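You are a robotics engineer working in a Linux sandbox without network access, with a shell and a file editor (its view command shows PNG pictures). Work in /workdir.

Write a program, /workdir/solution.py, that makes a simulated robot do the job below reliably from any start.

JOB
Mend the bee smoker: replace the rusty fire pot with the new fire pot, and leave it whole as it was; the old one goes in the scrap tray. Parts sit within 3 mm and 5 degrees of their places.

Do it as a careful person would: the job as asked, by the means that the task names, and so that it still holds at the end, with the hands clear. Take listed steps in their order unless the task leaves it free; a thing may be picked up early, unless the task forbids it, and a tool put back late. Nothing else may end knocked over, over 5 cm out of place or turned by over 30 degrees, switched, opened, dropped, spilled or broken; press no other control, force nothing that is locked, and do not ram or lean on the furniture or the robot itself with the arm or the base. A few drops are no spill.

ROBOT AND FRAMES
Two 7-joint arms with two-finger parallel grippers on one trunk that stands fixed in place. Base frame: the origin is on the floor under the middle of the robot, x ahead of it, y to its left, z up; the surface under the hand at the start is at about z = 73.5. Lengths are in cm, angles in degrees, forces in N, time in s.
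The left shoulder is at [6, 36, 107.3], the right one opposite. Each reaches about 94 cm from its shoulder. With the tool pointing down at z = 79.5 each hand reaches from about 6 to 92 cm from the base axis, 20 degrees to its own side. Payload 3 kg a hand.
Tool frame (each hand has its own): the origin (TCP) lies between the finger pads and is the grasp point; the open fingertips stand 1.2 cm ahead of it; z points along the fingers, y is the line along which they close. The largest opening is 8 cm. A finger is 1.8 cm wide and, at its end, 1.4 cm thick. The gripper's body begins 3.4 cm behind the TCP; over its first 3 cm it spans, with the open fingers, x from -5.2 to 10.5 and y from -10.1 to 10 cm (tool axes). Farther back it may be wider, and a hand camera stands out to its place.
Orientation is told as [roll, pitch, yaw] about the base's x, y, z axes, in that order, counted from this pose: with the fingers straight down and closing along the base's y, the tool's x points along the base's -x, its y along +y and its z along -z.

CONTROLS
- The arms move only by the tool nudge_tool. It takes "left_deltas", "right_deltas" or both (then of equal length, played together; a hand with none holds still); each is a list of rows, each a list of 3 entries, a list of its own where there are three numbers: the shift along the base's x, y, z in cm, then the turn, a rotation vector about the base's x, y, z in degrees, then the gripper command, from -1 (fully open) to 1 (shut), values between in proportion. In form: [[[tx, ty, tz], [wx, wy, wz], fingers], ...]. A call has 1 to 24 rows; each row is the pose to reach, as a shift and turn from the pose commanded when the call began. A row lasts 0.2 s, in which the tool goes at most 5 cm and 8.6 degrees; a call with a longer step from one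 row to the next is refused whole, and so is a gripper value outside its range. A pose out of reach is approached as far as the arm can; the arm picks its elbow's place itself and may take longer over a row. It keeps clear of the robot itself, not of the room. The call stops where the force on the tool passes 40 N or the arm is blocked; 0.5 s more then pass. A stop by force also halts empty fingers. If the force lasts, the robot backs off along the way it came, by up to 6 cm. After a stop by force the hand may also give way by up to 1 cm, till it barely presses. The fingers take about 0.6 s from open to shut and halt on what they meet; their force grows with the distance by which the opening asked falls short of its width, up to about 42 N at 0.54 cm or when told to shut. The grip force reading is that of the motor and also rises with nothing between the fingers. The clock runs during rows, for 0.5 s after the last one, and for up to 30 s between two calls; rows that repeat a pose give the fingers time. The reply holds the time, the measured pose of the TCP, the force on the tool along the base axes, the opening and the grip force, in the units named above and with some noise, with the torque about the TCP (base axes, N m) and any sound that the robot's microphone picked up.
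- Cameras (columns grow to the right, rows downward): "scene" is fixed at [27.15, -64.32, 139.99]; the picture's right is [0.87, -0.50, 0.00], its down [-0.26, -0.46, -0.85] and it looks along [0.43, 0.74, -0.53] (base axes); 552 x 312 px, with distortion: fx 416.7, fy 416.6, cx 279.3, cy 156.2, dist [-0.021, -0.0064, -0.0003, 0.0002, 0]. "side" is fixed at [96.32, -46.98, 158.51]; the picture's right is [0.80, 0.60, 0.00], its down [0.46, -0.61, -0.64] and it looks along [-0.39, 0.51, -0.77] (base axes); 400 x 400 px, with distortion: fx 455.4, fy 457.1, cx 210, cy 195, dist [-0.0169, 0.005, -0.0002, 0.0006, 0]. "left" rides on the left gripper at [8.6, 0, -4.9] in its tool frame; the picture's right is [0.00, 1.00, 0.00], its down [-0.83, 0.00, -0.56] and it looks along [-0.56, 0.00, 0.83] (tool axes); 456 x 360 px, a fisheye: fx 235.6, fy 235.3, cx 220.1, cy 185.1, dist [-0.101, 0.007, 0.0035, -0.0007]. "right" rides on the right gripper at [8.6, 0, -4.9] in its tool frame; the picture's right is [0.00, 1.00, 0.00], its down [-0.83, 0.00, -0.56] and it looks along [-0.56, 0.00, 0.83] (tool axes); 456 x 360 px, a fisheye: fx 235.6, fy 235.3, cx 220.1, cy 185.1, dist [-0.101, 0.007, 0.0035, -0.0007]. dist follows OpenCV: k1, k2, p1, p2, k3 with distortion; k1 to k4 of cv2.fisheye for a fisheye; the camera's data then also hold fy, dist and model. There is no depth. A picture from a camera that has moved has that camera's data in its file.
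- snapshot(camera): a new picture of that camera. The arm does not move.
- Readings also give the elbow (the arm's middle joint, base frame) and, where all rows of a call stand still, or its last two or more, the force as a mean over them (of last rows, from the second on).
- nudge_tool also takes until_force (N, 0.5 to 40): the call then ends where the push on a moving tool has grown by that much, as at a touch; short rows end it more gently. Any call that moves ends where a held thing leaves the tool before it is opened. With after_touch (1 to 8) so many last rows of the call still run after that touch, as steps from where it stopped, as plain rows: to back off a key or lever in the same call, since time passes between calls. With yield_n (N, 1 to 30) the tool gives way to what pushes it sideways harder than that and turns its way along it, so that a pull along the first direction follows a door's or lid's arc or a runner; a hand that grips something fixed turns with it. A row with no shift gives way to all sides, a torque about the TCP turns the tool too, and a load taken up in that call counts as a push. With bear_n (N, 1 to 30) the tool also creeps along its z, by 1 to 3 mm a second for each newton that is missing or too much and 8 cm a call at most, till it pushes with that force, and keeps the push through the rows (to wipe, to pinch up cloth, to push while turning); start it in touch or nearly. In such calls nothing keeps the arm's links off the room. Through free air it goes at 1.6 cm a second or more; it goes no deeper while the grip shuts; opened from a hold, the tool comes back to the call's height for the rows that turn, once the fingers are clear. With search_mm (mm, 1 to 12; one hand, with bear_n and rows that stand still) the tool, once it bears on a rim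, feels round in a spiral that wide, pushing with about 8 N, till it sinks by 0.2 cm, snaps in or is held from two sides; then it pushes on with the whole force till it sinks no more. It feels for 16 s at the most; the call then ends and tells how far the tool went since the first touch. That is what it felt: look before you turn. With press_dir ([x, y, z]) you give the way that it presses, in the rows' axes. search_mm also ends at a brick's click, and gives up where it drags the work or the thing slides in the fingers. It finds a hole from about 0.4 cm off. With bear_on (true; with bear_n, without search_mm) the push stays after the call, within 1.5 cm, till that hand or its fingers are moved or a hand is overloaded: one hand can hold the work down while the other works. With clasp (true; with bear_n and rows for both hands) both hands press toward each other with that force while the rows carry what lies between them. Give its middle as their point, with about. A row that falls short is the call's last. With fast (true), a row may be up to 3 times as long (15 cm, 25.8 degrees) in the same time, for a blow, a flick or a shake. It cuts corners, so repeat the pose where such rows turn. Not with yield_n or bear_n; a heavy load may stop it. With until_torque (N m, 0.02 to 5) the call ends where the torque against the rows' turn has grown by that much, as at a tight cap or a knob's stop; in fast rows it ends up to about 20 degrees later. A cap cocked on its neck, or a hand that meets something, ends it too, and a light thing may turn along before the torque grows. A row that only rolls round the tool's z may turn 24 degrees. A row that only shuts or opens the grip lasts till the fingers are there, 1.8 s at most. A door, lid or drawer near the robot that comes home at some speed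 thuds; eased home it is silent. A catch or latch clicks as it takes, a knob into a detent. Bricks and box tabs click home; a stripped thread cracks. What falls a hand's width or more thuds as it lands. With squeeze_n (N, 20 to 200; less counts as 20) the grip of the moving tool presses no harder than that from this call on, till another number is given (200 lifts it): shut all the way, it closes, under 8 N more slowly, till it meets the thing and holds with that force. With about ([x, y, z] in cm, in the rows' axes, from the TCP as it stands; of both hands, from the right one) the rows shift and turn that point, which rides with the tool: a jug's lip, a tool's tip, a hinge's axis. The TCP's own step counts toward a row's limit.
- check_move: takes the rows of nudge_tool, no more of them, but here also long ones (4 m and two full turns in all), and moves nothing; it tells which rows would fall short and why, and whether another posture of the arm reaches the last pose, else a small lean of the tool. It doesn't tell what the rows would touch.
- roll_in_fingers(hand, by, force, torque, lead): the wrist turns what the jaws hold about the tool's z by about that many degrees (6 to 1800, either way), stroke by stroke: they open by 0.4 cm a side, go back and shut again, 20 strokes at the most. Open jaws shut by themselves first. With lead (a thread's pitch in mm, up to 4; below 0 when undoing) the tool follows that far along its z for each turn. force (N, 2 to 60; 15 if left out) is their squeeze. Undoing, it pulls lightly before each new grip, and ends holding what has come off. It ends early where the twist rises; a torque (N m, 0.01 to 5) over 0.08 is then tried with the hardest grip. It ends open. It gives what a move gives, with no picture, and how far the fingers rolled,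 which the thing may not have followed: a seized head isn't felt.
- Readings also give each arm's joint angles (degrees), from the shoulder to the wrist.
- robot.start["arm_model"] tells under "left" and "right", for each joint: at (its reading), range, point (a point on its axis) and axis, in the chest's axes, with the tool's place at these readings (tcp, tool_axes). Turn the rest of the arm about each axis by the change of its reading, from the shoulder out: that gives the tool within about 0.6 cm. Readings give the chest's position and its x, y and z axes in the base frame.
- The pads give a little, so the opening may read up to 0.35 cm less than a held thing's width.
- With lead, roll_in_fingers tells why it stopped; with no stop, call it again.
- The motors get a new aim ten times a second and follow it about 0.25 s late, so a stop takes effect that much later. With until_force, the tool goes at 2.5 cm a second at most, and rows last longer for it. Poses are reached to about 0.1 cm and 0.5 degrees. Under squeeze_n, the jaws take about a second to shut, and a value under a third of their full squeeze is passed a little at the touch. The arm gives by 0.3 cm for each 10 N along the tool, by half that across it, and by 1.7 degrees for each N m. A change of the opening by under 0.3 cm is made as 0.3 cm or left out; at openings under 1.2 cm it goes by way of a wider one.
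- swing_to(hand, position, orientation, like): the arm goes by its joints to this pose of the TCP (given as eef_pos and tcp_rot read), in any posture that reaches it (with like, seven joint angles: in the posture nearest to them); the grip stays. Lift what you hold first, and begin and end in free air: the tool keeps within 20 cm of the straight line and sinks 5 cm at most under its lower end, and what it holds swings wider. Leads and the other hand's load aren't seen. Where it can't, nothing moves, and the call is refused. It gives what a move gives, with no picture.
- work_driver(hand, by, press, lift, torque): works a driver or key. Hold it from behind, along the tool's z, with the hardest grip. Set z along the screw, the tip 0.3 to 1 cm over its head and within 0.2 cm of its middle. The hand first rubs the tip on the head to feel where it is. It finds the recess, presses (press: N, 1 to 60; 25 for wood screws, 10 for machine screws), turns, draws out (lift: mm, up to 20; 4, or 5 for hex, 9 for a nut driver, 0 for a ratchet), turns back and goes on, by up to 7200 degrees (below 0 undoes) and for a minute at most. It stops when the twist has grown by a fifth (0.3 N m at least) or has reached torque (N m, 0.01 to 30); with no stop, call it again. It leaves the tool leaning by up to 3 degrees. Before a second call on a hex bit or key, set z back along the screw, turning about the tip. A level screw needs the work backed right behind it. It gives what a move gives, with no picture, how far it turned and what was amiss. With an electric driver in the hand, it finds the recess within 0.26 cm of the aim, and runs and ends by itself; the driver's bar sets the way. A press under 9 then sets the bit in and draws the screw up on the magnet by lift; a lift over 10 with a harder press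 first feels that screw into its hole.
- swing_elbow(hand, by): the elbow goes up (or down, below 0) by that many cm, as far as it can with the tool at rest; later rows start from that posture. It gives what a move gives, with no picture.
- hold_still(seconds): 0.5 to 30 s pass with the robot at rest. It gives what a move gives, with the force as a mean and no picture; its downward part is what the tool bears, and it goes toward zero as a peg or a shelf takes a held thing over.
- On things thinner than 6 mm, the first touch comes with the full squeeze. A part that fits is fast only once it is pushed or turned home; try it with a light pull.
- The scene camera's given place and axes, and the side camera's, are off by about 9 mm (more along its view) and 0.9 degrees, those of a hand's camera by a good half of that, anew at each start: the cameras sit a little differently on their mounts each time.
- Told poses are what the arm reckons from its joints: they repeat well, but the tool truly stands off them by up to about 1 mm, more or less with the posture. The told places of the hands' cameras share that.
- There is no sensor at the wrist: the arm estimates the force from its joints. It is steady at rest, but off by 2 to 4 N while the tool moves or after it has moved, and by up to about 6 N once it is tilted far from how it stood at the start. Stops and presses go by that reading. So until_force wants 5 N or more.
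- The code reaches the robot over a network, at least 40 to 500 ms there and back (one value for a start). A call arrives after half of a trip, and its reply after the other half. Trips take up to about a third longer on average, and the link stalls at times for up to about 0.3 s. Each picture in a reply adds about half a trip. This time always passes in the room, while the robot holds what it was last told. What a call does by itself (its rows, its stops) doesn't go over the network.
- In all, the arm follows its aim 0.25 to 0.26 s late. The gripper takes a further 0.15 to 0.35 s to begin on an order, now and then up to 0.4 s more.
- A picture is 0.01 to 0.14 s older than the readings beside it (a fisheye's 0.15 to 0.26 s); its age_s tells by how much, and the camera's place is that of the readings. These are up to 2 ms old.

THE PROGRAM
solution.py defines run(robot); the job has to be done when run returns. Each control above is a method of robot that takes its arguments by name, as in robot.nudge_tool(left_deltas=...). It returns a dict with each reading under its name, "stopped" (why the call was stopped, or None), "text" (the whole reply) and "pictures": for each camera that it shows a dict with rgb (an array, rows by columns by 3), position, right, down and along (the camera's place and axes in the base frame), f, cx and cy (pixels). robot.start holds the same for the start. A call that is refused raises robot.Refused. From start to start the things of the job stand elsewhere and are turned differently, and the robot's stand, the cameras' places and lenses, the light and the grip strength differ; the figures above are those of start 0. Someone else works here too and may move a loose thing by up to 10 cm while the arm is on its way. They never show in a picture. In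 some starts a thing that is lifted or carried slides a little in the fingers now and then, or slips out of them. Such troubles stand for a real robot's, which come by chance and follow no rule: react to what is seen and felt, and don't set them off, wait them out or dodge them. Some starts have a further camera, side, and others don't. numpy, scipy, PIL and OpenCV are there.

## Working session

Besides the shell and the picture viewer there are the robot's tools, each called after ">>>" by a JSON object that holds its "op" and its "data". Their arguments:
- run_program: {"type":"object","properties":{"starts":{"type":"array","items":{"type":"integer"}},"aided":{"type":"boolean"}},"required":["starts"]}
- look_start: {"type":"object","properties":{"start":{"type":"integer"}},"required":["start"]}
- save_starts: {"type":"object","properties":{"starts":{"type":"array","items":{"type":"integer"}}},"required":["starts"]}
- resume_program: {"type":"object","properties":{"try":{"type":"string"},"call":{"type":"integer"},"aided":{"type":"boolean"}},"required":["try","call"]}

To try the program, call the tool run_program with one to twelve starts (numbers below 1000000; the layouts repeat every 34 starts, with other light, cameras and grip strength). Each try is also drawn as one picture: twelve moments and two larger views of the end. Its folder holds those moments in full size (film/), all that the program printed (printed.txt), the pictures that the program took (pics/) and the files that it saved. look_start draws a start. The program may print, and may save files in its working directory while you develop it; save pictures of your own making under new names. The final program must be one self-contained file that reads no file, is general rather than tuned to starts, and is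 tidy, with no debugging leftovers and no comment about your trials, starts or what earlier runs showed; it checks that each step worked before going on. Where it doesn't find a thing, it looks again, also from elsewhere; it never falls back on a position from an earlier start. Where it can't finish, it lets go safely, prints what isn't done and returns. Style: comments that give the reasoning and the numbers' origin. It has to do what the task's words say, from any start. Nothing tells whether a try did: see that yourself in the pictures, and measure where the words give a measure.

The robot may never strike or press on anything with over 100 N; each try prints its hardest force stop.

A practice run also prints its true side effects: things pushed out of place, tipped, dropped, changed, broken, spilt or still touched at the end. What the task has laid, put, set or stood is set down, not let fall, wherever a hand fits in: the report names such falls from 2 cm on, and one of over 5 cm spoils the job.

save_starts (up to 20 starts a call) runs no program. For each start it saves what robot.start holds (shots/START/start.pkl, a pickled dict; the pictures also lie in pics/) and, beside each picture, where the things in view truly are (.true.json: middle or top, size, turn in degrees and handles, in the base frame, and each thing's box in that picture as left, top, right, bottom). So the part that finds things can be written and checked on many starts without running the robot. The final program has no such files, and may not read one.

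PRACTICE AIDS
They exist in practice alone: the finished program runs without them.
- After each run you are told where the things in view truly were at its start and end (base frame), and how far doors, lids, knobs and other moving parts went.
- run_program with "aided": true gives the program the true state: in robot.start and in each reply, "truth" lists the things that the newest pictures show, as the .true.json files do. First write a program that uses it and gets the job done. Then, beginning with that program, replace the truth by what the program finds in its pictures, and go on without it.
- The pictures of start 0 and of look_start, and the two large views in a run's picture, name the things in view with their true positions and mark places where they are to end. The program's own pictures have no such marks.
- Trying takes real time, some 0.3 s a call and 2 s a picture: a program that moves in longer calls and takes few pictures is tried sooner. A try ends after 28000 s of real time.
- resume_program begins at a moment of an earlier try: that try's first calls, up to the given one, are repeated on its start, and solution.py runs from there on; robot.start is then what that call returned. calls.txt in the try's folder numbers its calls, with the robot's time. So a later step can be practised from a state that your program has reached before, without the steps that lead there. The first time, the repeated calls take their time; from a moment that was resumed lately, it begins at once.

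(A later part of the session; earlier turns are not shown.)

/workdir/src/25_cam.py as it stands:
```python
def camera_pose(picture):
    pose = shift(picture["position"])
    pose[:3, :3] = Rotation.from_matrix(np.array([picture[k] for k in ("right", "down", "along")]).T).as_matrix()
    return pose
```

View /workdir/v/a.png

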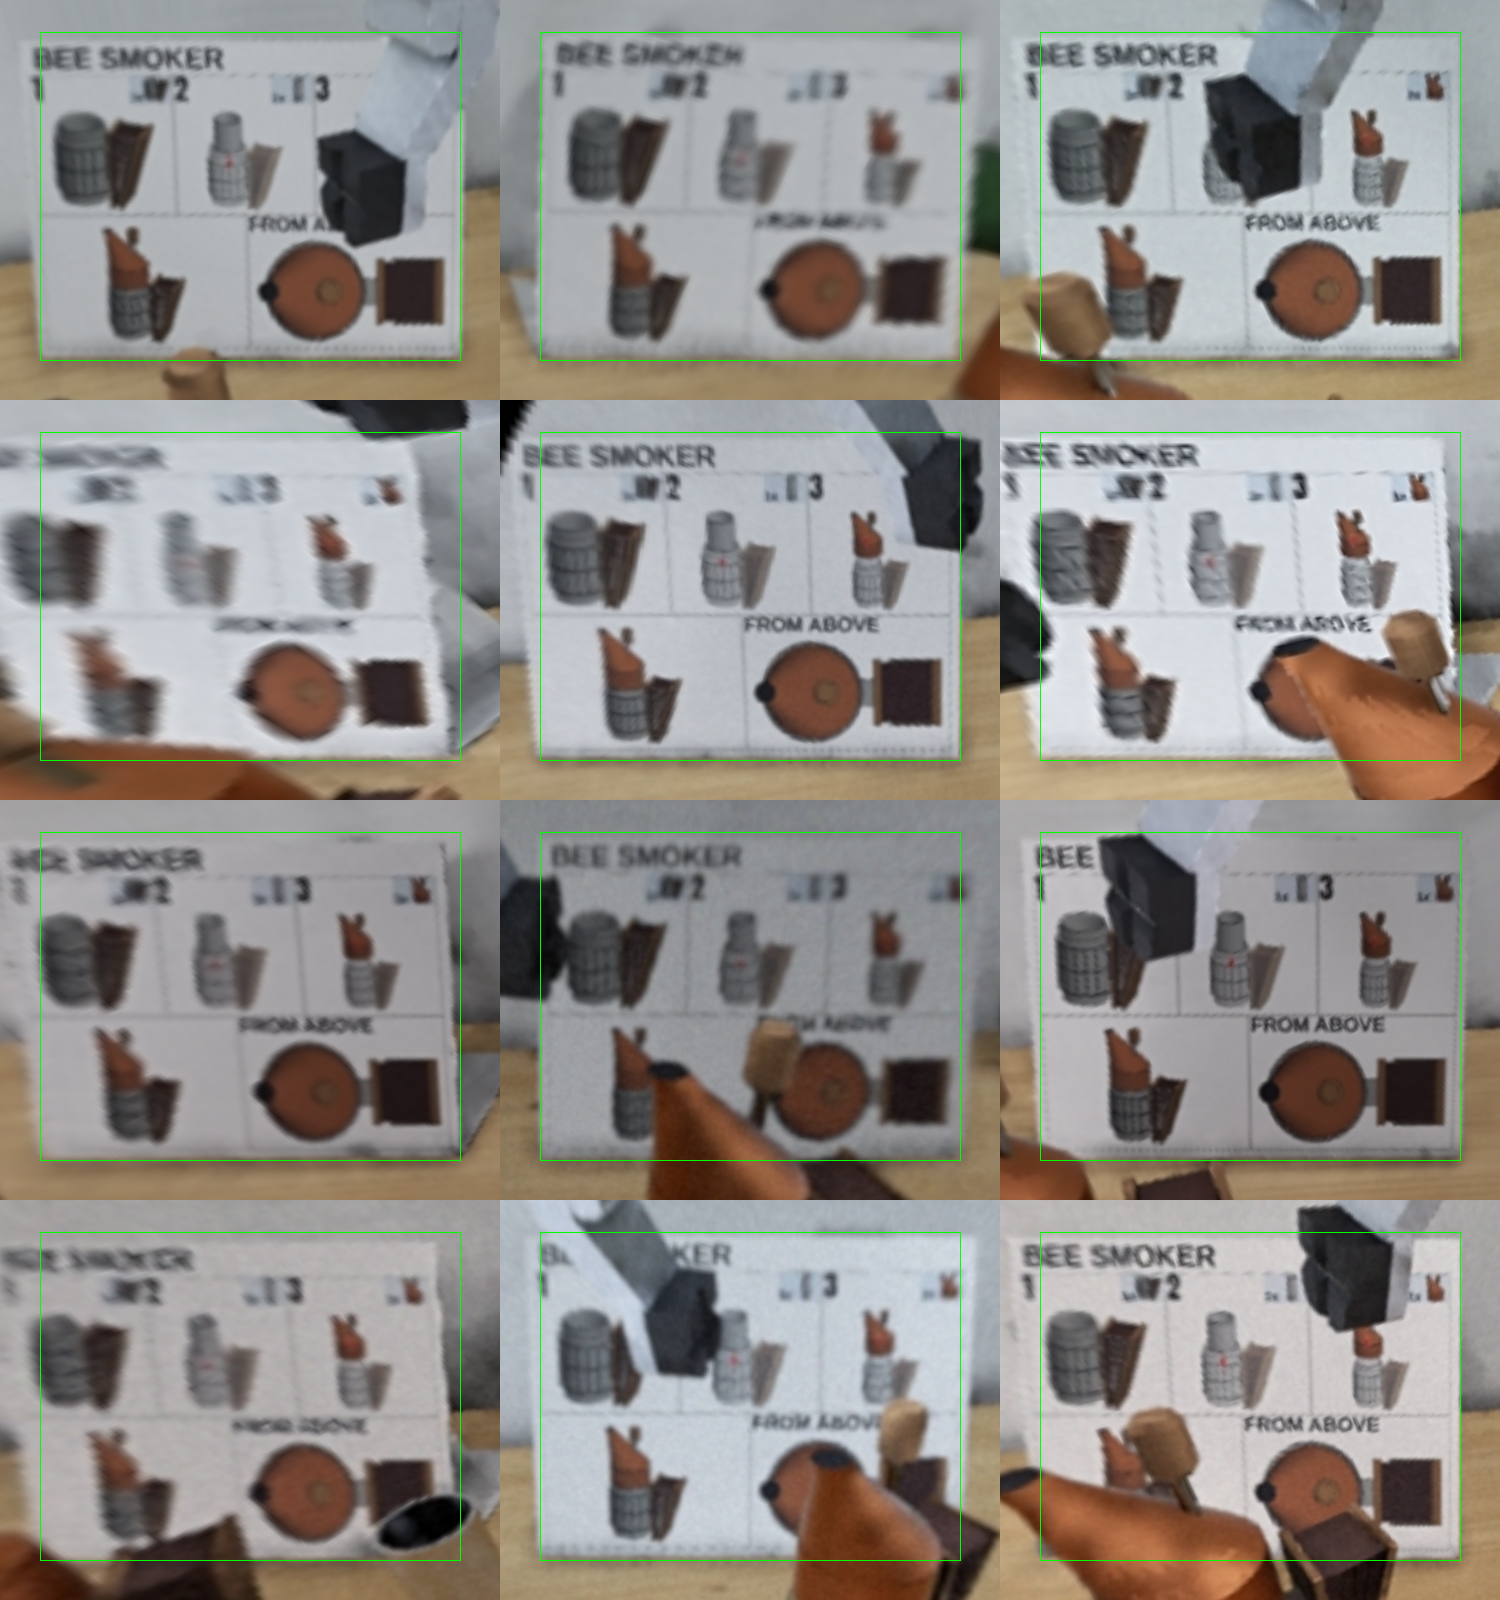

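```bash
cd /workdir && ls -la . src && cat build.sh && cat src/00_head.py src/10_things.py
```

```text
.:
total 228
drwxr-xr-x  8 agent agent  4096 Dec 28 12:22 .
drwxr-xr-x 22 root  root   4096 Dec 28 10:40 ..
-rw-r--r--  1 agent agent  4217 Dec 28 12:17 aided.py
-rw-r--r--  1 agent agent  4747 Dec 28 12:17 ba.py
-rwxr-xr-x  1 agent agent   217 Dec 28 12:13 build.sh
-rw-r--r--  1 agent agent  2553 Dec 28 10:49 cam.py
-rw-r--r--  1 agent agent  1080 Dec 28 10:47 crop.py
-rw-r--r--  1 agent agent  2341 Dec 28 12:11 cs.py
-rw-r--r--  1 agent agent   595 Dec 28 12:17 data.py
-rw-r--r--  1 agent agent   923 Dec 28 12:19 dims.pkl
-rw-r--r--  1 agent agent   475 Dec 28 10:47 dump.py
-rw-r--r--  1 agent agent   966 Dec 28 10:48 e1.py
-rw-r--r--  1 agent agent  1077 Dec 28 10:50 e2.py
-rw-r--r--  1 agent agent  2043 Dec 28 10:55 e3.py
-rw-r--r--  1 agent agent   437 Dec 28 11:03 e4.py
-rw-r--r--  1 agent agent  1048 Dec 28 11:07 e5.py
-rw-r--r--  1 agent agent  1364 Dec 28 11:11 e6.py
-rw-r--r--  1 agent agent  1883 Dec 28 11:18 e7.py
-rw-r--r--  1 agent agent  1843 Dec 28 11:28 e8.py
-rw-r--r--  1 agent agent  1189 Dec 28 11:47 e9.py
-rw-r--r--  1 agent agent  1673 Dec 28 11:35 fake.py
-rw-r--r--  1 agent agent  1003 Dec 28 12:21 h1.py
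-rw-r--r--  1 agent agent   775 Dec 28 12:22 l1.py
-rw-r--r--  1 agent agent   954 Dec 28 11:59 lay.py
-rw-r--r--  1 agent agent  2093 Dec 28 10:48 lib0.py
-rw-r--r--  1 agent agent   511 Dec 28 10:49 ml.py
-rw-r--r--  1 agent agent   698 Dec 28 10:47 mont.py
-rw-r--r--  1 agent agent  3753 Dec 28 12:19 mounts.pkl
-rw-r--r--  1 agent agent   544 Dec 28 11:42 mv.py
-rw-r--r--  1 agent agent  2322 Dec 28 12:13 off.py
drwxr-xr-x  2 agent agent  4096 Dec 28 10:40 pics
drwxr-xr-x 49 agent agent  4096 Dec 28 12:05 runs
-rw-r--r--  1 agent agent  1390 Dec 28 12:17 shapes.py
drwxr-xr-x 36 agent agent  4096 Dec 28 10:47 shots
-rw-r--r--  1 agent agent 44803 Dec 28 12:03 solution.py
drwxr-xr-x  2 agent agent  4096 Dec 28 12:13 src
drwxr-xr-x  3 agent agent  4096 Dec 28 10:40 start0
-rw-r--r--  1 agent agent   259 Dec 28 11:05 t.py
-rw-r--r--  1 agent agent  1717 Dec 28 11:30 t1.py
-rw-r--r--  1 agent agent  1074 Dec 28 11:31 t2.py
-rw-r--r--  1 agent agent   214 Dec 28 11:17 trs.sh
drwxr-xr-x  2 agent agent  4096 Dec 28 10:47 v
-rw-r--r--  1 agent agent   953 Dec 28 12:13 v1.py
-rw-r--r--  1 agent agent   610 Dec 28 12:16 v2.py
-rw-r--r--  1 agent agent   865 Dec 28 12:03 zz.py

src:
total 80
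drwxr-xr-x 2 agent agent  4096 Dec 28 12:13 .
drwxr-xr-x 8 agent agent  4096 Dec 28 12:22 ..
-rw-r--r-- 1 agent agent  2901 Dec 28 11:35 00_head.py
-rw-r--r-- 1 agent agent  9904 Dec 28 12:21 10_things.py
-rw-r--r-- 1 agent agent  6457 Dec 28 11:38 20_kin.py
-rw-r--r-- 1 agent agent   196 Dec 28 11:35 25_cam.py
-rw-r--r-- 1 agent agent  8026 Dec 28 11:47 30_motion.py
-rw-r--r-- 1 agent agent 13450 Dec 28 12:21 40_vision.py
-rw-r--r-- 1 agent agent 11285 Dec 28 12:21 50_job.py
-rw-r--r-- 1 agent agent  8113 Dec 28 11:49 60_steps.py
#!/bin/bash
# build.sh out extra... : concatenates the sources
out=$1; shift
cat src/00_head.py src/10_things.py src/20_kin.py src/25_cam.py src/30_motion.py src/40_vision.py src/50_job.py src/60_steps.py "$@" > $out
"""Mends the bee smoker: nozzle off, rusty fire pot into the scrap tray, new fire pot in, nozzle on.

Lengths are in cm and angles in degrees. A pose is a 4 x 4 matrix in the base frame; most helpers also take
stacks of poses, so that hundreds of grasps or paths can be weighed at once.
"""
import cv2
import numpy as np
from scipy import ndimage
from scipy.spatial import ConvexHull, cKDTree
from scipy.spatial.transform import Rotation

BENCH = 73.5                                  # height of the bench top, from the task
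UP = np.array([0.0, 0.0, 1.0])


class Trouble(Exception):
    """A step could not be done or did not work out."""


# ---------------------------------------------------------------- poses

def shift(v):
    v = np.asarray(v, float)
    pose = np.tile(np.eye(4), v.shape[:-1] + (1, 1))
    pose[..., :3, 3] = v
    return pose


def turn(rotvec):
    rotvec = np.asarray(rotvec, float)
    pose = np.tile(np.eye(4), rotvec.shape[:-1] + (1, 1))
    pose[..., :3, :3] = Rotation.from_rotvec(rotvec.reshape(-1, 3), degrees=True).as_matrix().reshape(
        rotvec.shape[:-1] + (3, 3))
    return pose


def spin(angle, axis=2):
    """A turn about a coordinate axis, z unless told otherwise."""
    return turn(np.asarray(angle, float)[..., None] * np.eye(3)[axis])


def lift(height):
    return shift(np.asarray(height, float)[..., None] * UP)


def inverse(pose):
    return np.linalg.inv(pose)


def apply(pose, points):
    return points @ np.swapaxes(pose[..., :3, :3], -1, -2) + pose[..., None, :3, 3]


def place_of(pose):
    return pose[..., :3, 3]


def rotvec_between(a, b):
    """The turn, in base axes, that takes pose a to pose b."""
    m = b[..., :3, :3] @ np.swapaxes(a[..., :3, :3], -1, -2)
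    return Rotation.from_matrix(m.reshape(-1, 3, 3)).as_rotvec(degrees=True).reshape(m.shape[:-1])


def norm(v):
    return np.linalg.norm(v, axis=-1)


def unit(v):
    return v / np.maximum(norm(v), 1e-9)[..., None]


def bearing(v):
    return np.degrees(np.arctan2(v[..., 1], v[..., 0]))


def wrap(angle):
    return (angle + 180) % 360 - 180


def tilt_of(pose):
    return np.degrees(np.arccos(np.clip(pose[..., 2, 2], -1, 1)))


def gap_between(a, b):
    """Distance and angle between two poses."""
    return norm(place_of(b) - place_of(a)), norm(rotvec_between(a, b))


def blend(a, b, steps):
    """The straight way from pose a to pose b, without a itself; the steps run along the first axis."""
    a, b = np.broadcast_arrays(a, b)
    s = (np.arange(1, steps + 1) / steps).reshape((-1,) + (1,) * (a.ndim - 1))
    poses = turn(s * rotvec_between(a, b)) @ a
    poses[..., :3, 3] = place_of(a) + s * (place_of(b) - place_of(a))
    return poses


def combinations(*choices):
    """Every combination of the choices, as one flat array for each."""
    return [g.ravel() for g in np.meshgrid(*[np.asarray(c, float) for c in choices], indexing="ij")]


# ---------------------------------------------------------------- the things of the job
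# Each thing is a few convex parts in a frame of its own, z up, origin under its axis. The sizes are measured
# from pictures of the parts. The smoker's x points from the can to the bellows; the nozzle shares that frame's
# directions, so its spout lies at -x.

POT_RADIUS, POT_HEIGHT = 2.92, 14.5
CAN_FLOOR, CAN_RIM = 0.4, 12.55
BELLOWS_TOP = 12.75
NOZZLE_SEAT = 11.5                            # height of the nozzle's lower edge when it is home
KNOB = np.array([1.16, 0.0, 10.7])            # the point of the wooden knob that is gripped
KNOB_RADIUS = 1.14
TRAY_FLOOR = 0.4

# A colour is a range each of lightness, redness and blueness: the logs of green, red / green and blue / green,
# in a picture that has been divided by the colour of the bench. That takes out the light and the camera's cast.
ANY = (-9, 9)
COLOURS = {
    "bench": ((-0.45, 0.4), (-0.07, 0.08), (-0.09, 0.1)),
    "copper": (ANY, (0.15, 9), (-9, -0.03)),
    "rust": ((-9, -0.35), (0.17, 9), (-0.04, 0.2)),
    "leather": ((-1.4, -0.6), (0.04, 0.2), (0.12, 0.32)),
    "black": ((-9, -0.45), (-9, -0.07), (0.2, 9)),
    "grey": ((-0.5, 9), (-9, -0.08), (0.16, 9)),
    "dark": ((-9, -0.45), ANY, ANY),
    "hollow": ((-9, -1.1), ANY, ANY),
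}


def ring(radius, z, x=0.0, y=0.0):
    a = np.linspace(0, 2 * np.pi, 48, endpoint=False)
    return np.stack([x + radius * np.cos(a), y + radius * np.sin(a), z + 0 * a], -1)


def prism(outline, half_width):
    """An outline of (x, z) points drawn out along y."""
    return np.array([(x, y, z) for x, z in outline for y in (-half_width, half_width)], float)


def box(x, y, z):
    return np.stack(combinations(x, y, z), -1)


def thinned(points, spacing):
    """The numbers of those points that are left when one is kept in each cell of a grid."""
    return np.unique((points / spacing).round(), axis=0, return_index=True)[1]


class Solid:
    """A convex part that takes up room and hides what is behind it."""

    def __init__(self, *corners):
        self.corners = np.concatenate(corners)
        hull = ConvexHull(self.corners)
        self.planes = np.unique(hull.equations.round(4), axis=0)
        self.middle = self.corners.mean(0)
        self.radius = norm(self.corners - self.middle).max()
        steps = np.linspace(0, 1, int(4 * self.radius) + 2)
        a, b = combinations(steps, steps)
        skin = (np.stack([a, b, 1 - a - b], -1)[a + b < 1.001] @ self.corners[hull.simplices]).reshape(-1, 3)
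        self.skin = skin[thinned(skin, 0.6)]

    def over_planes(self, points):
        """How far the points lie outside each of its faces."""
        return points @ self.planes[:, :3].T + self.planes[:, 3]

    def distance(self, eye, rays):
        """How far each ray goes from the eye till it meets this part; infinite for those that pass by."""
        far = np.full(len(rays), np.inf)
        near = norm(np.cross(rays, self.middle - eye)) < self.radius
        pace = rays[near] @ self.planes[:, :3].T + 1e-12
        at = -self.over_planes(eye) / pace
        enter, leave = np.where(pace < 0, at, 0).max(-1), np.where(pace > 0, at, np.inf).min(-1)
        far[near] = np.where(enter < leave, enter, np.inf)
        return far


class Patch:
    """Parts of one colour. Pictures show them as an outline, and as spots that have that colour.

    Without a colour only the outline counts. A mirror has its colour only where it reflects the ceiling.
    """

    def __init__(self, colour, *solids, mirror=False):
        self.colour, self.solids, self.mirror = colour, solids, mirror
        spots, normals = [], []
        for solid in solids:
            skin = solid.skin[thinned(solid.skin, max(2.0, solid.radius / 4))]
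            for other in solids:
                skin = skin[(other.over_planes(skin).max(-1) > 0.1) | (other is solid)]
            normals.append(unit(np.exp(solid.over_planes(skin) / 0.2) @ solid.planes[:, :3]))
            spots.append(skin - 0.4 * normals[-1])
        self.spots, self.normals = np.concatenate(spots), np.concatenate(normals)

    def outline(self, eye):
        """Points of the outline as seen from the eye, and at each the direction out of it."""
        points, outward = [], []
        for solid in self.solids:
            p, n = outline_of(solid.corners, eye)
            free = np.ones(len(p), bool)
            for other in self.solids:
                free &= np.isinf(other.distance(eye, unit(p + 0.1 * n - eye))) | (other is solid)
            points.append(p[free])
            outward.append(n[free])
        return np.concatenate(points), np.concatenate(outward)


class Face:
    """A flat patch, which shows from one side only."""
    mirror = False

    def __init__(self, colour, corners, facing=UP):
        self.colour, self.facing = colour, unit(np.asarray(facing, float))
        self.corners = corners + 0.02 * self.facing
        self.middle = self.corners.mean(0)
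        rim = self.corners[::max(1, len(corners) // 8)] - self.middle
        self.spots = self.middle + np.concatenate([0.4 * rim, 0.85 * rim])
        self.normals = np.tile(self.facing, (len(self.spots), 1))

    def outline(self, eye):
        if unit(eye - self.middle) @ self.facing < 0.25:
            return np.zeros((2, 0, 3))
        return outline_of(self.corners, eye)


def outline_of(corners, eye):
    """Points about 3 pixels (0.013 radians) apart on the outline of a convex part, with their outward normals."""
    rays = unit(corners - eye)
    ahead = unit(rays.mean(0))
    if (rays @ ahead).min() < 0.05:
        return np.zeros((2, 0, 3))
    across = unit(np.cross(ahead, np.eye(3)[np.argmin(np.abs(ahead))]))
    flat = (rays / (rays @ ahead)[:, None]) @ np.stack([across, np.cross(ahead, across)], -1)
    loop = cv2.convexHull(flat.astype(np.float32), returnPoints=False)[:, 0]
    a, b = loop, np.roll(loop, -1)
    along = np.concatenate([[0], np.cumsum(norm(rays[b] - rays[a]))])
    at = np.interp(np.arange(0.0065, along[-1], 0.013), along, np.arange(len(along)))
    a, b, share = a[at.astype(int)], b[at.astype(int)], (at % 1)[:, None]
    normals = unit(np.cross(rays[a], rays[b]))
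    return corners[a] + share * (corners[b] - corners[a]), -normals * np.sign(normals @ ahead)[:, None]


class Thing:
    """Its patches' colours tell roughly where it is, and its outlines tell exactly."""

    def __init__(self, name, solids, patches, outlines, grip=(0, 0, 0), width=None, opening=None):
        self.name, self.solids, self.patches, self.outlines = name, solids, patches, outlines
        self.grip, self.width = np.array(grip, float), width     # the point to hold it by and its width there
        self.opening = opening                  # how far the fingers open to take it
        self.skin = np.concatenate([s.skin for s in solids])
        self.middle = (self.skin.min(0) + self.skin.max(0)) / 2
        self.local = None                       # its pose in the base frame, or in the frame of its holder
        self.holder = None                      # the arm that holds it, or the thing that it sits on

    @property
    def pose(self):
        return self.local if self.holder is None else self.holder.pose @ self.local

    @property
    def centre(self):
        return apply(self.pose, self.middle[None])[0]

    def put(self, pose, holder=None):
        self.holder, self.local = holder, pose if holder is None else inverse(holder.pose) @ pose


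def make_pot(name, rusty):
    body = Solid(ring(POT_RADIUS, 0), ring(POT_RADIUS, POT_HEIGHT))
    patches = [Patch("rust" if rusty else "grey", body, mirror=not rusty), Face("hollow", ring(2.62, POT_HEIGHT))]
    return Thing(name, [body], patches, patches, UP * (POT_HEIGHT - 0.6), 2 * POT_RADIUS, 8.0)


def make_smoker():
    can = Solid(ring(3.9, 0), ring(3.9, NOZZLE_SEAT))
    shoulder = Solid(ring(4.1, NOZZLE_SEAT), ring(3.4, CAN_RIM))
    boards = [Solid(prism([(5.38, 0), (6.02, 0), (6.02, BELLOWS_TOP), (5.38, BELLOWS_TOP)], 2.82)),
              Solid(prism([(6.7, 0.2), (7.39, 0), (11.17, 12.44), (10.49, 12.65)], 2.82))]
    leather = Solid(prism([(6.02, 0.5), (6.8, 0.5), (10.4, 12.3), (6.02, 12.3)], 2.6))
    top = Face("leather", prism([(6.06, 12.3), (10.38, 12.3)], 2.6))
    outlines = [top, Face("dark", ring(3.42, 12.4)), *[Patch(None, part) for part in (shoulder, *boards)],
                *[Face(None, ring(4.28, z)) for z in (1.88, 5.88, 9.76)]]                  # the cage's hoops
    return Thing("smoker", [can, shoulder, leather, *boards], [top, Patch("dark", leather)], outlines)


def make_nozzle():
    seam, neck, spout = ring(4.06, 3.9), ring(0.95, 10.0, -3.62), ring(0.93, 10.8, -4.14)
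    shell = [Solid(ring(4.08, 0), seam), Solid(seam, neck), Solid(neck, spout)]
    stem = Solid(ring(0.35, 6, KNOB[0]), ring(0.35, 9, KNOB[0]))
    knob = Solid(*[ring(r, z, KNOB[0]) for r, z in ((0.74, 9), (KNOB_RADIUS, 9.4), (KNOB_RADIUS, 11.6), (0.74, 12))])
    patches = [Patch("copper", *shell), Face("black", spout)]
    return Thing("nozzle", [*shell, stem, knob], patches, [*patches, Patch(None, knob)], KNOB, 2 * KNOB_RADIUS, 3.8)


def make_tray():
    walls = [Solid(box((s * 9.1, s * 9.5), (-6.5, 6.5), (0, 3))) for s in (-1, 1)]
    walls += [Solid(box((-9.5, 9.5), (s * 6.1, s * 6.5), (0, 3))) for s in (-1, 1)]
    rounded = Solid(*[ring(1.1 + z / 15, z, x, y)[::4] for x, y, z in box((-8.1, 8.1), (-5.1, 5.1), (0, 3.02))])
    patches = [Patch("black", rounded)]
    return Thing("scrap tray", walls, patches, patches)


def make_leaflet():
    stand = Solid(prism([(0, 0), (19.3, 0), (19.3, 26.5)], 21))
    apron = Face("bench", box((-5, -1), (-21, -7, 7, 21), [0]))     # the wall has the sheet's colour, but not this
    sheet = Face("grey", prism([(0, 0), (6.4, 8.8), (12.9, 17.7), (19.3, 26.5)], 21), (-26.5, 0, 19.3))
    return Thing("leaflet", [stand], [sheet, apron], [sheet])
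```

```bash
cd /workdir && cat src/20_kin.py src/25_cam.py src/30_motion.py
```

```text
# ---------------------------------------------------------------- the arms' geometry

TOOL_DOWN = np.diag([-1.0, 1.0, -1.0, 1.0])   # the tool at roll = pitch = yaw = 0, from the task


def hand_balls(opening, inward):
    """Balls (x, y, z, radius) that cover a hand in its tool frame; sizes from the task and from its pictures."""
    balls = [(0, s * (opening / 2 + y), z, r) for s in (-1, 1)
             for y, z, r in ((0.7, 0.3, 0.9), (0.8, -0.9, 1.0), (1.4, -2.2, 1.3))]           # fingers
    balls += [(x, y, -4.6, 1.3) for x in (-1, 1) for y in np.linspace(-9, 9, 13)]            # face of the body
    balls += [(0, y, z, 3.2) for y in np.linspace(-7.4, 7.4, 7) for z in (-6.8, -8.6)]       # body
    balls += [(-4.1, y, z, 1.4) for y in (-1, 1) for z in (-6.1, -8.2)]                      # box on its back
    balls += [(9.1, 0, -5.9, 2.2), (6.6, 0, -7.8, 1.2), (4.6, 0, -9.2, 1.2)]                 # camera and stick
    balls += [(0, 0, z, 4.9) for z in (-12.5, -16, -20, -24.5)]                              # flange, last joint
    balls += [(x, -6.3 * inward, -12.3, 2.8) for x in (-1.4, 1.4)]                           # its handle
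    balls += [(0, 6.5 * inward, -11.3, 2.0)]                                                 # cable
    return np.array(balls, float)


class Chain:
    """Kinematics of one arm, from the model that the robot gives."""

    def __init__(self, start, side):
        model = start["arm_model"][side]
        chest = shift(start["chest position"])
        chest[:3, :3] = np.array(start["chest axes"]).T
        self.zero = np.array(model["at"], float)
        self.axes = unit(np.array(model["axis"]) @ chest[:3, :3].T)
        self.points = apply(chest, np.array(model["point"], float))
        self.low, self.high = np.array(model["range"], float).T
        tool = shift(model["tcp"])
        tool[:3, :3] = Rotation.from_matrix(np.array(model["tool_axes"]).T).as_matrix()
        self.tool = chest @ tool
        self.shoulder = self.points[0]
        self.inward = -np.sign(self.shoulder[1])            # the sense of a turn toward the other arm
        self.cross = np.cross(np.eye(3), self.axes[:, None, :])

    def forward(self, joints):
        """The tool's pose, and a point and the axis of each joint."""
        angle = np.radians(joints - self.zero)[..., None, None]
        rot, offset, points, axes = np.eye(3), np.zeros(joints.shape[:-1] + (3,)), [], []
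        for i, k in enumerate(self.cross):
            points.append(rot @ self.points[i] + offset)
            rot = rot @ (np.eye(3) + np.sin(angle[..., i, :, :]) * k + (1 - np.cos(angle[..., i, :, :])) * (k @ k))
            offset = points[-1] - rot @ self.points[i]
            axes.append(rot @ self.axes[i])
        pose = shift(offset)
        pose[..., :3, :3] = rot
        return pose @ self.tool, np.stack(points, -2), np.stack(axes, -2)

    def follow(self, joints, path):
        """Joint angles along a path, and how far the tool stays behind it (cm, with 3 degrees counted as 1 cm).

        The robot takes the least joint motion for each step, and so does this, hence both get the same elbow.
        """
        joints = np.broadcast_to(joints, path.shape[1:-2] + (7,))
        track, lag = [], []
        for goal in path:
            for _ in range(8):
                pose, points, axes = self.forward(joints)
                error = np.concatenate([(place_of(goal) - place_of(pose)) / 100,
                                        np.radians(rotvec_between(pose, goal))], -1)
                behind = 100 * norm(error[..., :3]) + np.degrees(norm(error[..., 3:])) / 3
                if behind.max() < 0.05:
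                    break
                jac = np.concatenate([np.cross(axes, place_of(pose)[..., None, :] - points) / 100, axes], -1)
                step = jac @ np.linalg.solve(np.swapaxes(jac, -1, -2) @ jac + 3e-5 * np.eye(6), error[..., None])
                joints = np.clip(joints + np.clip(np.degrees(step[..., 0]), -25, 25), self.low, self.high)
            track.append(joints)
            lag.append(behind)
        return np.array(track), np.array(lag)

    def slack(self, joints):
        """Degrees left to the nearest joint limit. The arm is at full stretch with its elbow at 27 degrees."""
        return np.minimum(np.minimum(joints - self.low, self.high - joints).min(-1), joints[..., 3] - 27)

    def balls(self, joints, opening):
        """Centres and radii of balls that cover the arm from the elbow on."""
        pose, points, axes = self.forward(joints)
        hand = hand_balls(opening, self.inward)
        elbow, wrist, aside = points[..., 3, :], points[..., 5, :], axes[..., 5, :] * self.inward
        back = axes[..., 4, :] * np.sign(self.axes[4] @ (self.points[3] - self.points[5]))
        # The forearm reaches the wrist by a yoke on one side, which stands 13 cm off its axis.
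        links = [(wrist, 5.6), (wrist + 7.2 * aside, 6.2), (wrist + 8 * back + 6.5 * aside, 5.6),
                 (wrist + 15 * back + 3.5 * aside, 6.2), (wrist + 22 * back, 6.5), (wrist + 30 * back, 7.0),
                 (elbow + 4 * aside, 8.0), (elbow - 4 * aside, 8.0)]
        centres = np.concatenate([apply(pose, hand[:, :3]), np.stack([c for c, _ in links], -2)], -2)
        return centres, np.concatenate([hand[:, 3], [r for _, r in links]])

    def to_polar(self, pose):
        """A tool pose as reach, bearing and height from the shoulder, then lean (two numbers) and roll.

        Ways that are straight in these numbers suit the joints. Roll is counted so that it stays in the last
        joint's range, whose middle lies 45 degrees inward; the hand turns the long way round where it must.
        """
        offset = place_of(pose) - self.shoulder
        angle = bearing(offset)
        rest = spin(-angle) @ pose @ TOOL_DOWN
        lean = unit(np.cross(UP, rest[..., :3, 2])) * tilt_of(rest)[..., None]
        roll = bearing((turn(-lean) @ rest)[..., :3, 0])
        roll = 45 * self.inward + wrap(roll - 45 * self.inward)
        return np.stack([norm(offset[..., :2]), angle, offset[..., 2], lean[..., 0], lean[..., 1], roll], -1)

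    def from_polar(self, polar):
        reach, angle, height, lean_x, lean_y, roll = np.moveaxis(np.asarray(polar, float), -1, 0)
        return (shift(self.shoulder) @ spin(angle) @ shift(np.stack([reach, 0 * reach, height], -1))
                @ turn(np.stack([lean_x, lean_y, 0 * reach], -1)) @ spin(roll) @ TOOL_DOWN)


def camera_pose(picture):
    pose = shift(picture["position"])
    pose[:3, :3] = Rotation.from_matrix(np.array([picture[k] for k in ("right", "down", "along")]).T).as_matrix()
    return pose


# ---------------------------------------------------------------- moving the arms

FULL_OPENING = 8.0
ROW_SHIFT, ROW_TURN = 4.5, 8.0                # a little under the 5 cm and 8.6 degrees that a row may hold


def want(value, enough):
    """A cost that is 0 where the value is enough and grows to 1 where it has come down to nothing."""
    return np.clip(1 - value / enough, 0, 3) ** 2


class Arm:
    """One arm: its readings, and the rows that move it."""

    def __init__(self, robot, side, listen):
        self.robot, self.side, self.listen = robot, side, listen
        self.chain = Chain(robot.start, side)
        self.read(robot.start)
        self.fingers = max(1 - 2 * self.opening / FULL_OPENING, -1)
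        self.mount = inverse(self.pose) @ camera_pose(robot.start["pictures"][side])

    def read(self, reply):
        self.pose = shift(reply[self.side + "_eef_pos"])
        self.pose[:3, :3] = Rotation.from_euler("xyz", reply[self.side + "_tcp_rot"], degrees=True).as_matrix()
        self.pose = self.pose @ TOOL_DOWN
        self.joints = np.array(reply[self.side + "_joint angles"], float)
        self.opening = reply[self.side + "_width"]
        self.force = np.array(reply[self.side + "_force"], float)

    def balls(self):
        return self.chain.balls(self.joints, self.opening)

    def play(self, poses, **options):
        """Sends the poses as rows, counted from the measured pose. Returns the last reply."""
        for first in range(0, len(poses), 20):
            part = np.asarray(poses[first:first + 20])
            rows = [[move.tolist(), twist.tolist(), float(self.fingers)] for move, twist in
                    zip(place_of(part) - place_of(self.pose), rotvec_between(self.pose, part))]
            reply = self.robot.nudge_tool(**{self.side + "_deltas": rows}, **options)
            self.listen(reply)
            if reply["stopped"] or gap_between(self.pose, part[-1])[0] > 2:
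                break
        return reply

    def trace(self, path, pace=1.0, **options):
        """Goes along the path at this share of the top speed, starting and ending gently."""
        path = np.concatenate([self.pose[None], path])
        far, angle = gap_between(path[:-1], path[1:])
        along = np.concatenate([[0], np.cumsum(np.maximum(far / ROW_SHIFT, angle / ROW_TURN) + 1e-6)])
        count = int(np.ceil(along[-1] / pace)) + 2
        speed = np.minimum(np.minimum(np.arange(1, count + 1), np.arange(count, 0, -1)), 2)
        at = np.interp(np.cumsum(speed) / speed.sum() * along[-1], along, np.arange(len(path)))
        index = np.minimum(at.astype(int), len(path) - 2)
        a, b, share = path[index], path[index + 1], (at - index)[:, None]
        poses = turn(share * rotvec_between(a, b)) @ a
        poses[:, :3, 3] = place_of(a) + share * (place_of(b) - place_of(a))
        return self.play(np.concatenate([poses, poses[-1:]]), **options)

    def glide(self, goal, pace=0.5, **options):
        return self.trace(goal[None], pace, **options)

    def settle(self, goal):
        """Goes straight to a pose nearby and takes out what is left of the error."""
        for _ in range(3):
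            far, angle = gap_between(self.pose, goal)
            if far < 0.08 and angle < 0.4:
                return
            if self.glide(goal)["stopped"]:
                break
        if max(np.array(gap_between(self.pose, goal)) / (0.4, 1.5)) > 1:
            raise Trouble(f"the {self.side} hand did not get to its place")

    def set_fingers(self, opening):
        """Opens or shuts the fingers and waits for them; they start up to 0.75 s late and take 0.6 s."""
        self.fingers = 1 - 2 * opening / FULL_OPENING
        if opening == 0 or abs(self.opening - opening) > 0.3:
            self.play([self.pose] * 5)


class Room:
    """What an arm has to keep clear of. Things that it is meant to come near are kept apart from the rest."""

    def __init__(self, things, other_arm=None, near=()):
        def tree(group):
            return cKDTree(np.concatenate([[[0, 0, -999.0]]] + [apply(t.pose, t.skin) for t in group]))
        known = [t for t in things if t.local is not None]
        self.far, self.near = tree([t for t in known if t not in near]), tree([t for t in known if t in near])
        self.other = None if other_arm is None else other_arm.balls()

    @staticmethod
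    def gaps(tree, centres, radii):
        return np.minimum(tree.query(centres, distance_upper_bound=radii.max() + 6)[0] - radii, 6).min(-1)

    def clearances(self, centres, radii):
        """The least gap to the far things and to the near ones; the bench counts among the near."""
        far = self.gaps(self.far, centres, radii)
        if self.other is not None:
            far = np.minimum(far, gap_of_balls(centres, radii, *self.other) - 1.5)
        over_bench = (centres[..., 2] - radii - BENCH).min(-1)
        return far, np.minimum(self.gaps(self.near, centres, radii), over_bench / 2)


def gap_of_balls(a, a_radii, b, b_radii):
    square = (a * a).sum(-1)[..., None] + (b * b).sum(-1)[..., None, :] - 2 * a @ np.swapaxes(b, -1, -2)
    return (np.sqrt(np.maximum(square, 0)) - a_radii[:, None] - b_radii).min((-1, -2))


def sweep(chain, a, b, steps):
    """The way from tool pose a to b that is straight in the arm's polar numbers, without a itself."""
    a, b = np.broadcast_arrays(chain.to_polar(a), chain.to_polar(b))
    return chain.from_polar(np.linspace(a, b, steps + 1)[1:])


def rate(arm, stations, room, opening):
    """Weighs candidates, each a row of stations for the tool (stations x candidates). Gives their costs,
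    infinite where out of reach or in the way of something, and the joint angles at the stations."""
    chain = arm.chain
    cost, track = np.zeros(stations.shape[1]), np.tile(arm.joints, stations.shape[:2] + (1,))
    alive = np.flatnonzero((norm(place_of(stations) - 20 * stations[..., :3, 2] - chain.shoulder) < 81).all(0))
    before, joints = arm.pose, arm.joints
    for k, station in enumerate(stations):
        if not len(alive):
            break
        way, lag = chain.follow(joints, sweep(chain, before, station[alive], 4 if k else 8))
        slack = chain.slack(way[-1])
        far, near = room.clearances(*chain.balls(way[-1], opening))
        cost[alive] = np.maximum(cost[alive], 2 * want(far, 4.5) + want(near, 1.3) + want(slack, 22))
        track[k, alive] = way[-1]
        good = (lag[-1] < 0.2) & (slack > 4) & (far > 0.8) & (near > -0.1)
        alive, before, joints = alive[good], station[alive[good]], way[-1][good]
    return np.where(np.isin(np.arange(len(cost)), alive), cost, np.inf), track


def find_way(arm, goal, room, load=None):
    """A clear path to the goal: straight if that is roomy, else by way of a raised or drawn-in stretch."""
    chain = arm.chain
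    height, back = combinations([0, 97, 103, 109, 115, 121], [0, 6, 14, 24])
    ends = np.tile(chain.to_polar(np.stack([arm.pose, goal]))[:, None], (1, len(back), 1))
    ends[..., 0] = np.maximum(ends[..., 0] - back, np.minimum(ends[..., 0], 42))
    ends[..., 2] = np.maximum(ends[..., 2], height - chain.shoulder[2])
    a, b = chain.from_polar(ends)
    paths = np.concatenate([blend(arm.pose, a, 8), sweep(chain, a, b, 24), blend(b, goal, 8)])
    track, lag = chain.follow(arm.joints, paths)
    gap = np.minimum(*room.clearances(*chain.balls(track, arm.opening)))
    if load is not None:
        points = apply(paths @ load.local, load.skin[::12])
        gap = np.minimum(gap, room.gaps(room.far, points, np.zeros(1)))
        gap = np.minimum(gap, points[..., 2].min(-1) - BENCH)
    length = gap_between(paths[:-1], paths[1:])[0].sum(0) + gap_between(arm.pose, paths[0])[0]
    least = min(1.0, gap[0].max() - 0.3, gap[-1].max() - 0.3)
    slack = chain.slack(track)
    cost = length / 100 + 4 * want(gap, 5).mean(0) + want(gap.min(0), 3) + want(slack, 15).max(0)
    cost[(lag.max(0) > 0.6) | (gap.min(0) < least)] = np.inf
    return paths[:, np.argmin(cost)] if np.isfinite(cost.min()) else None
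```

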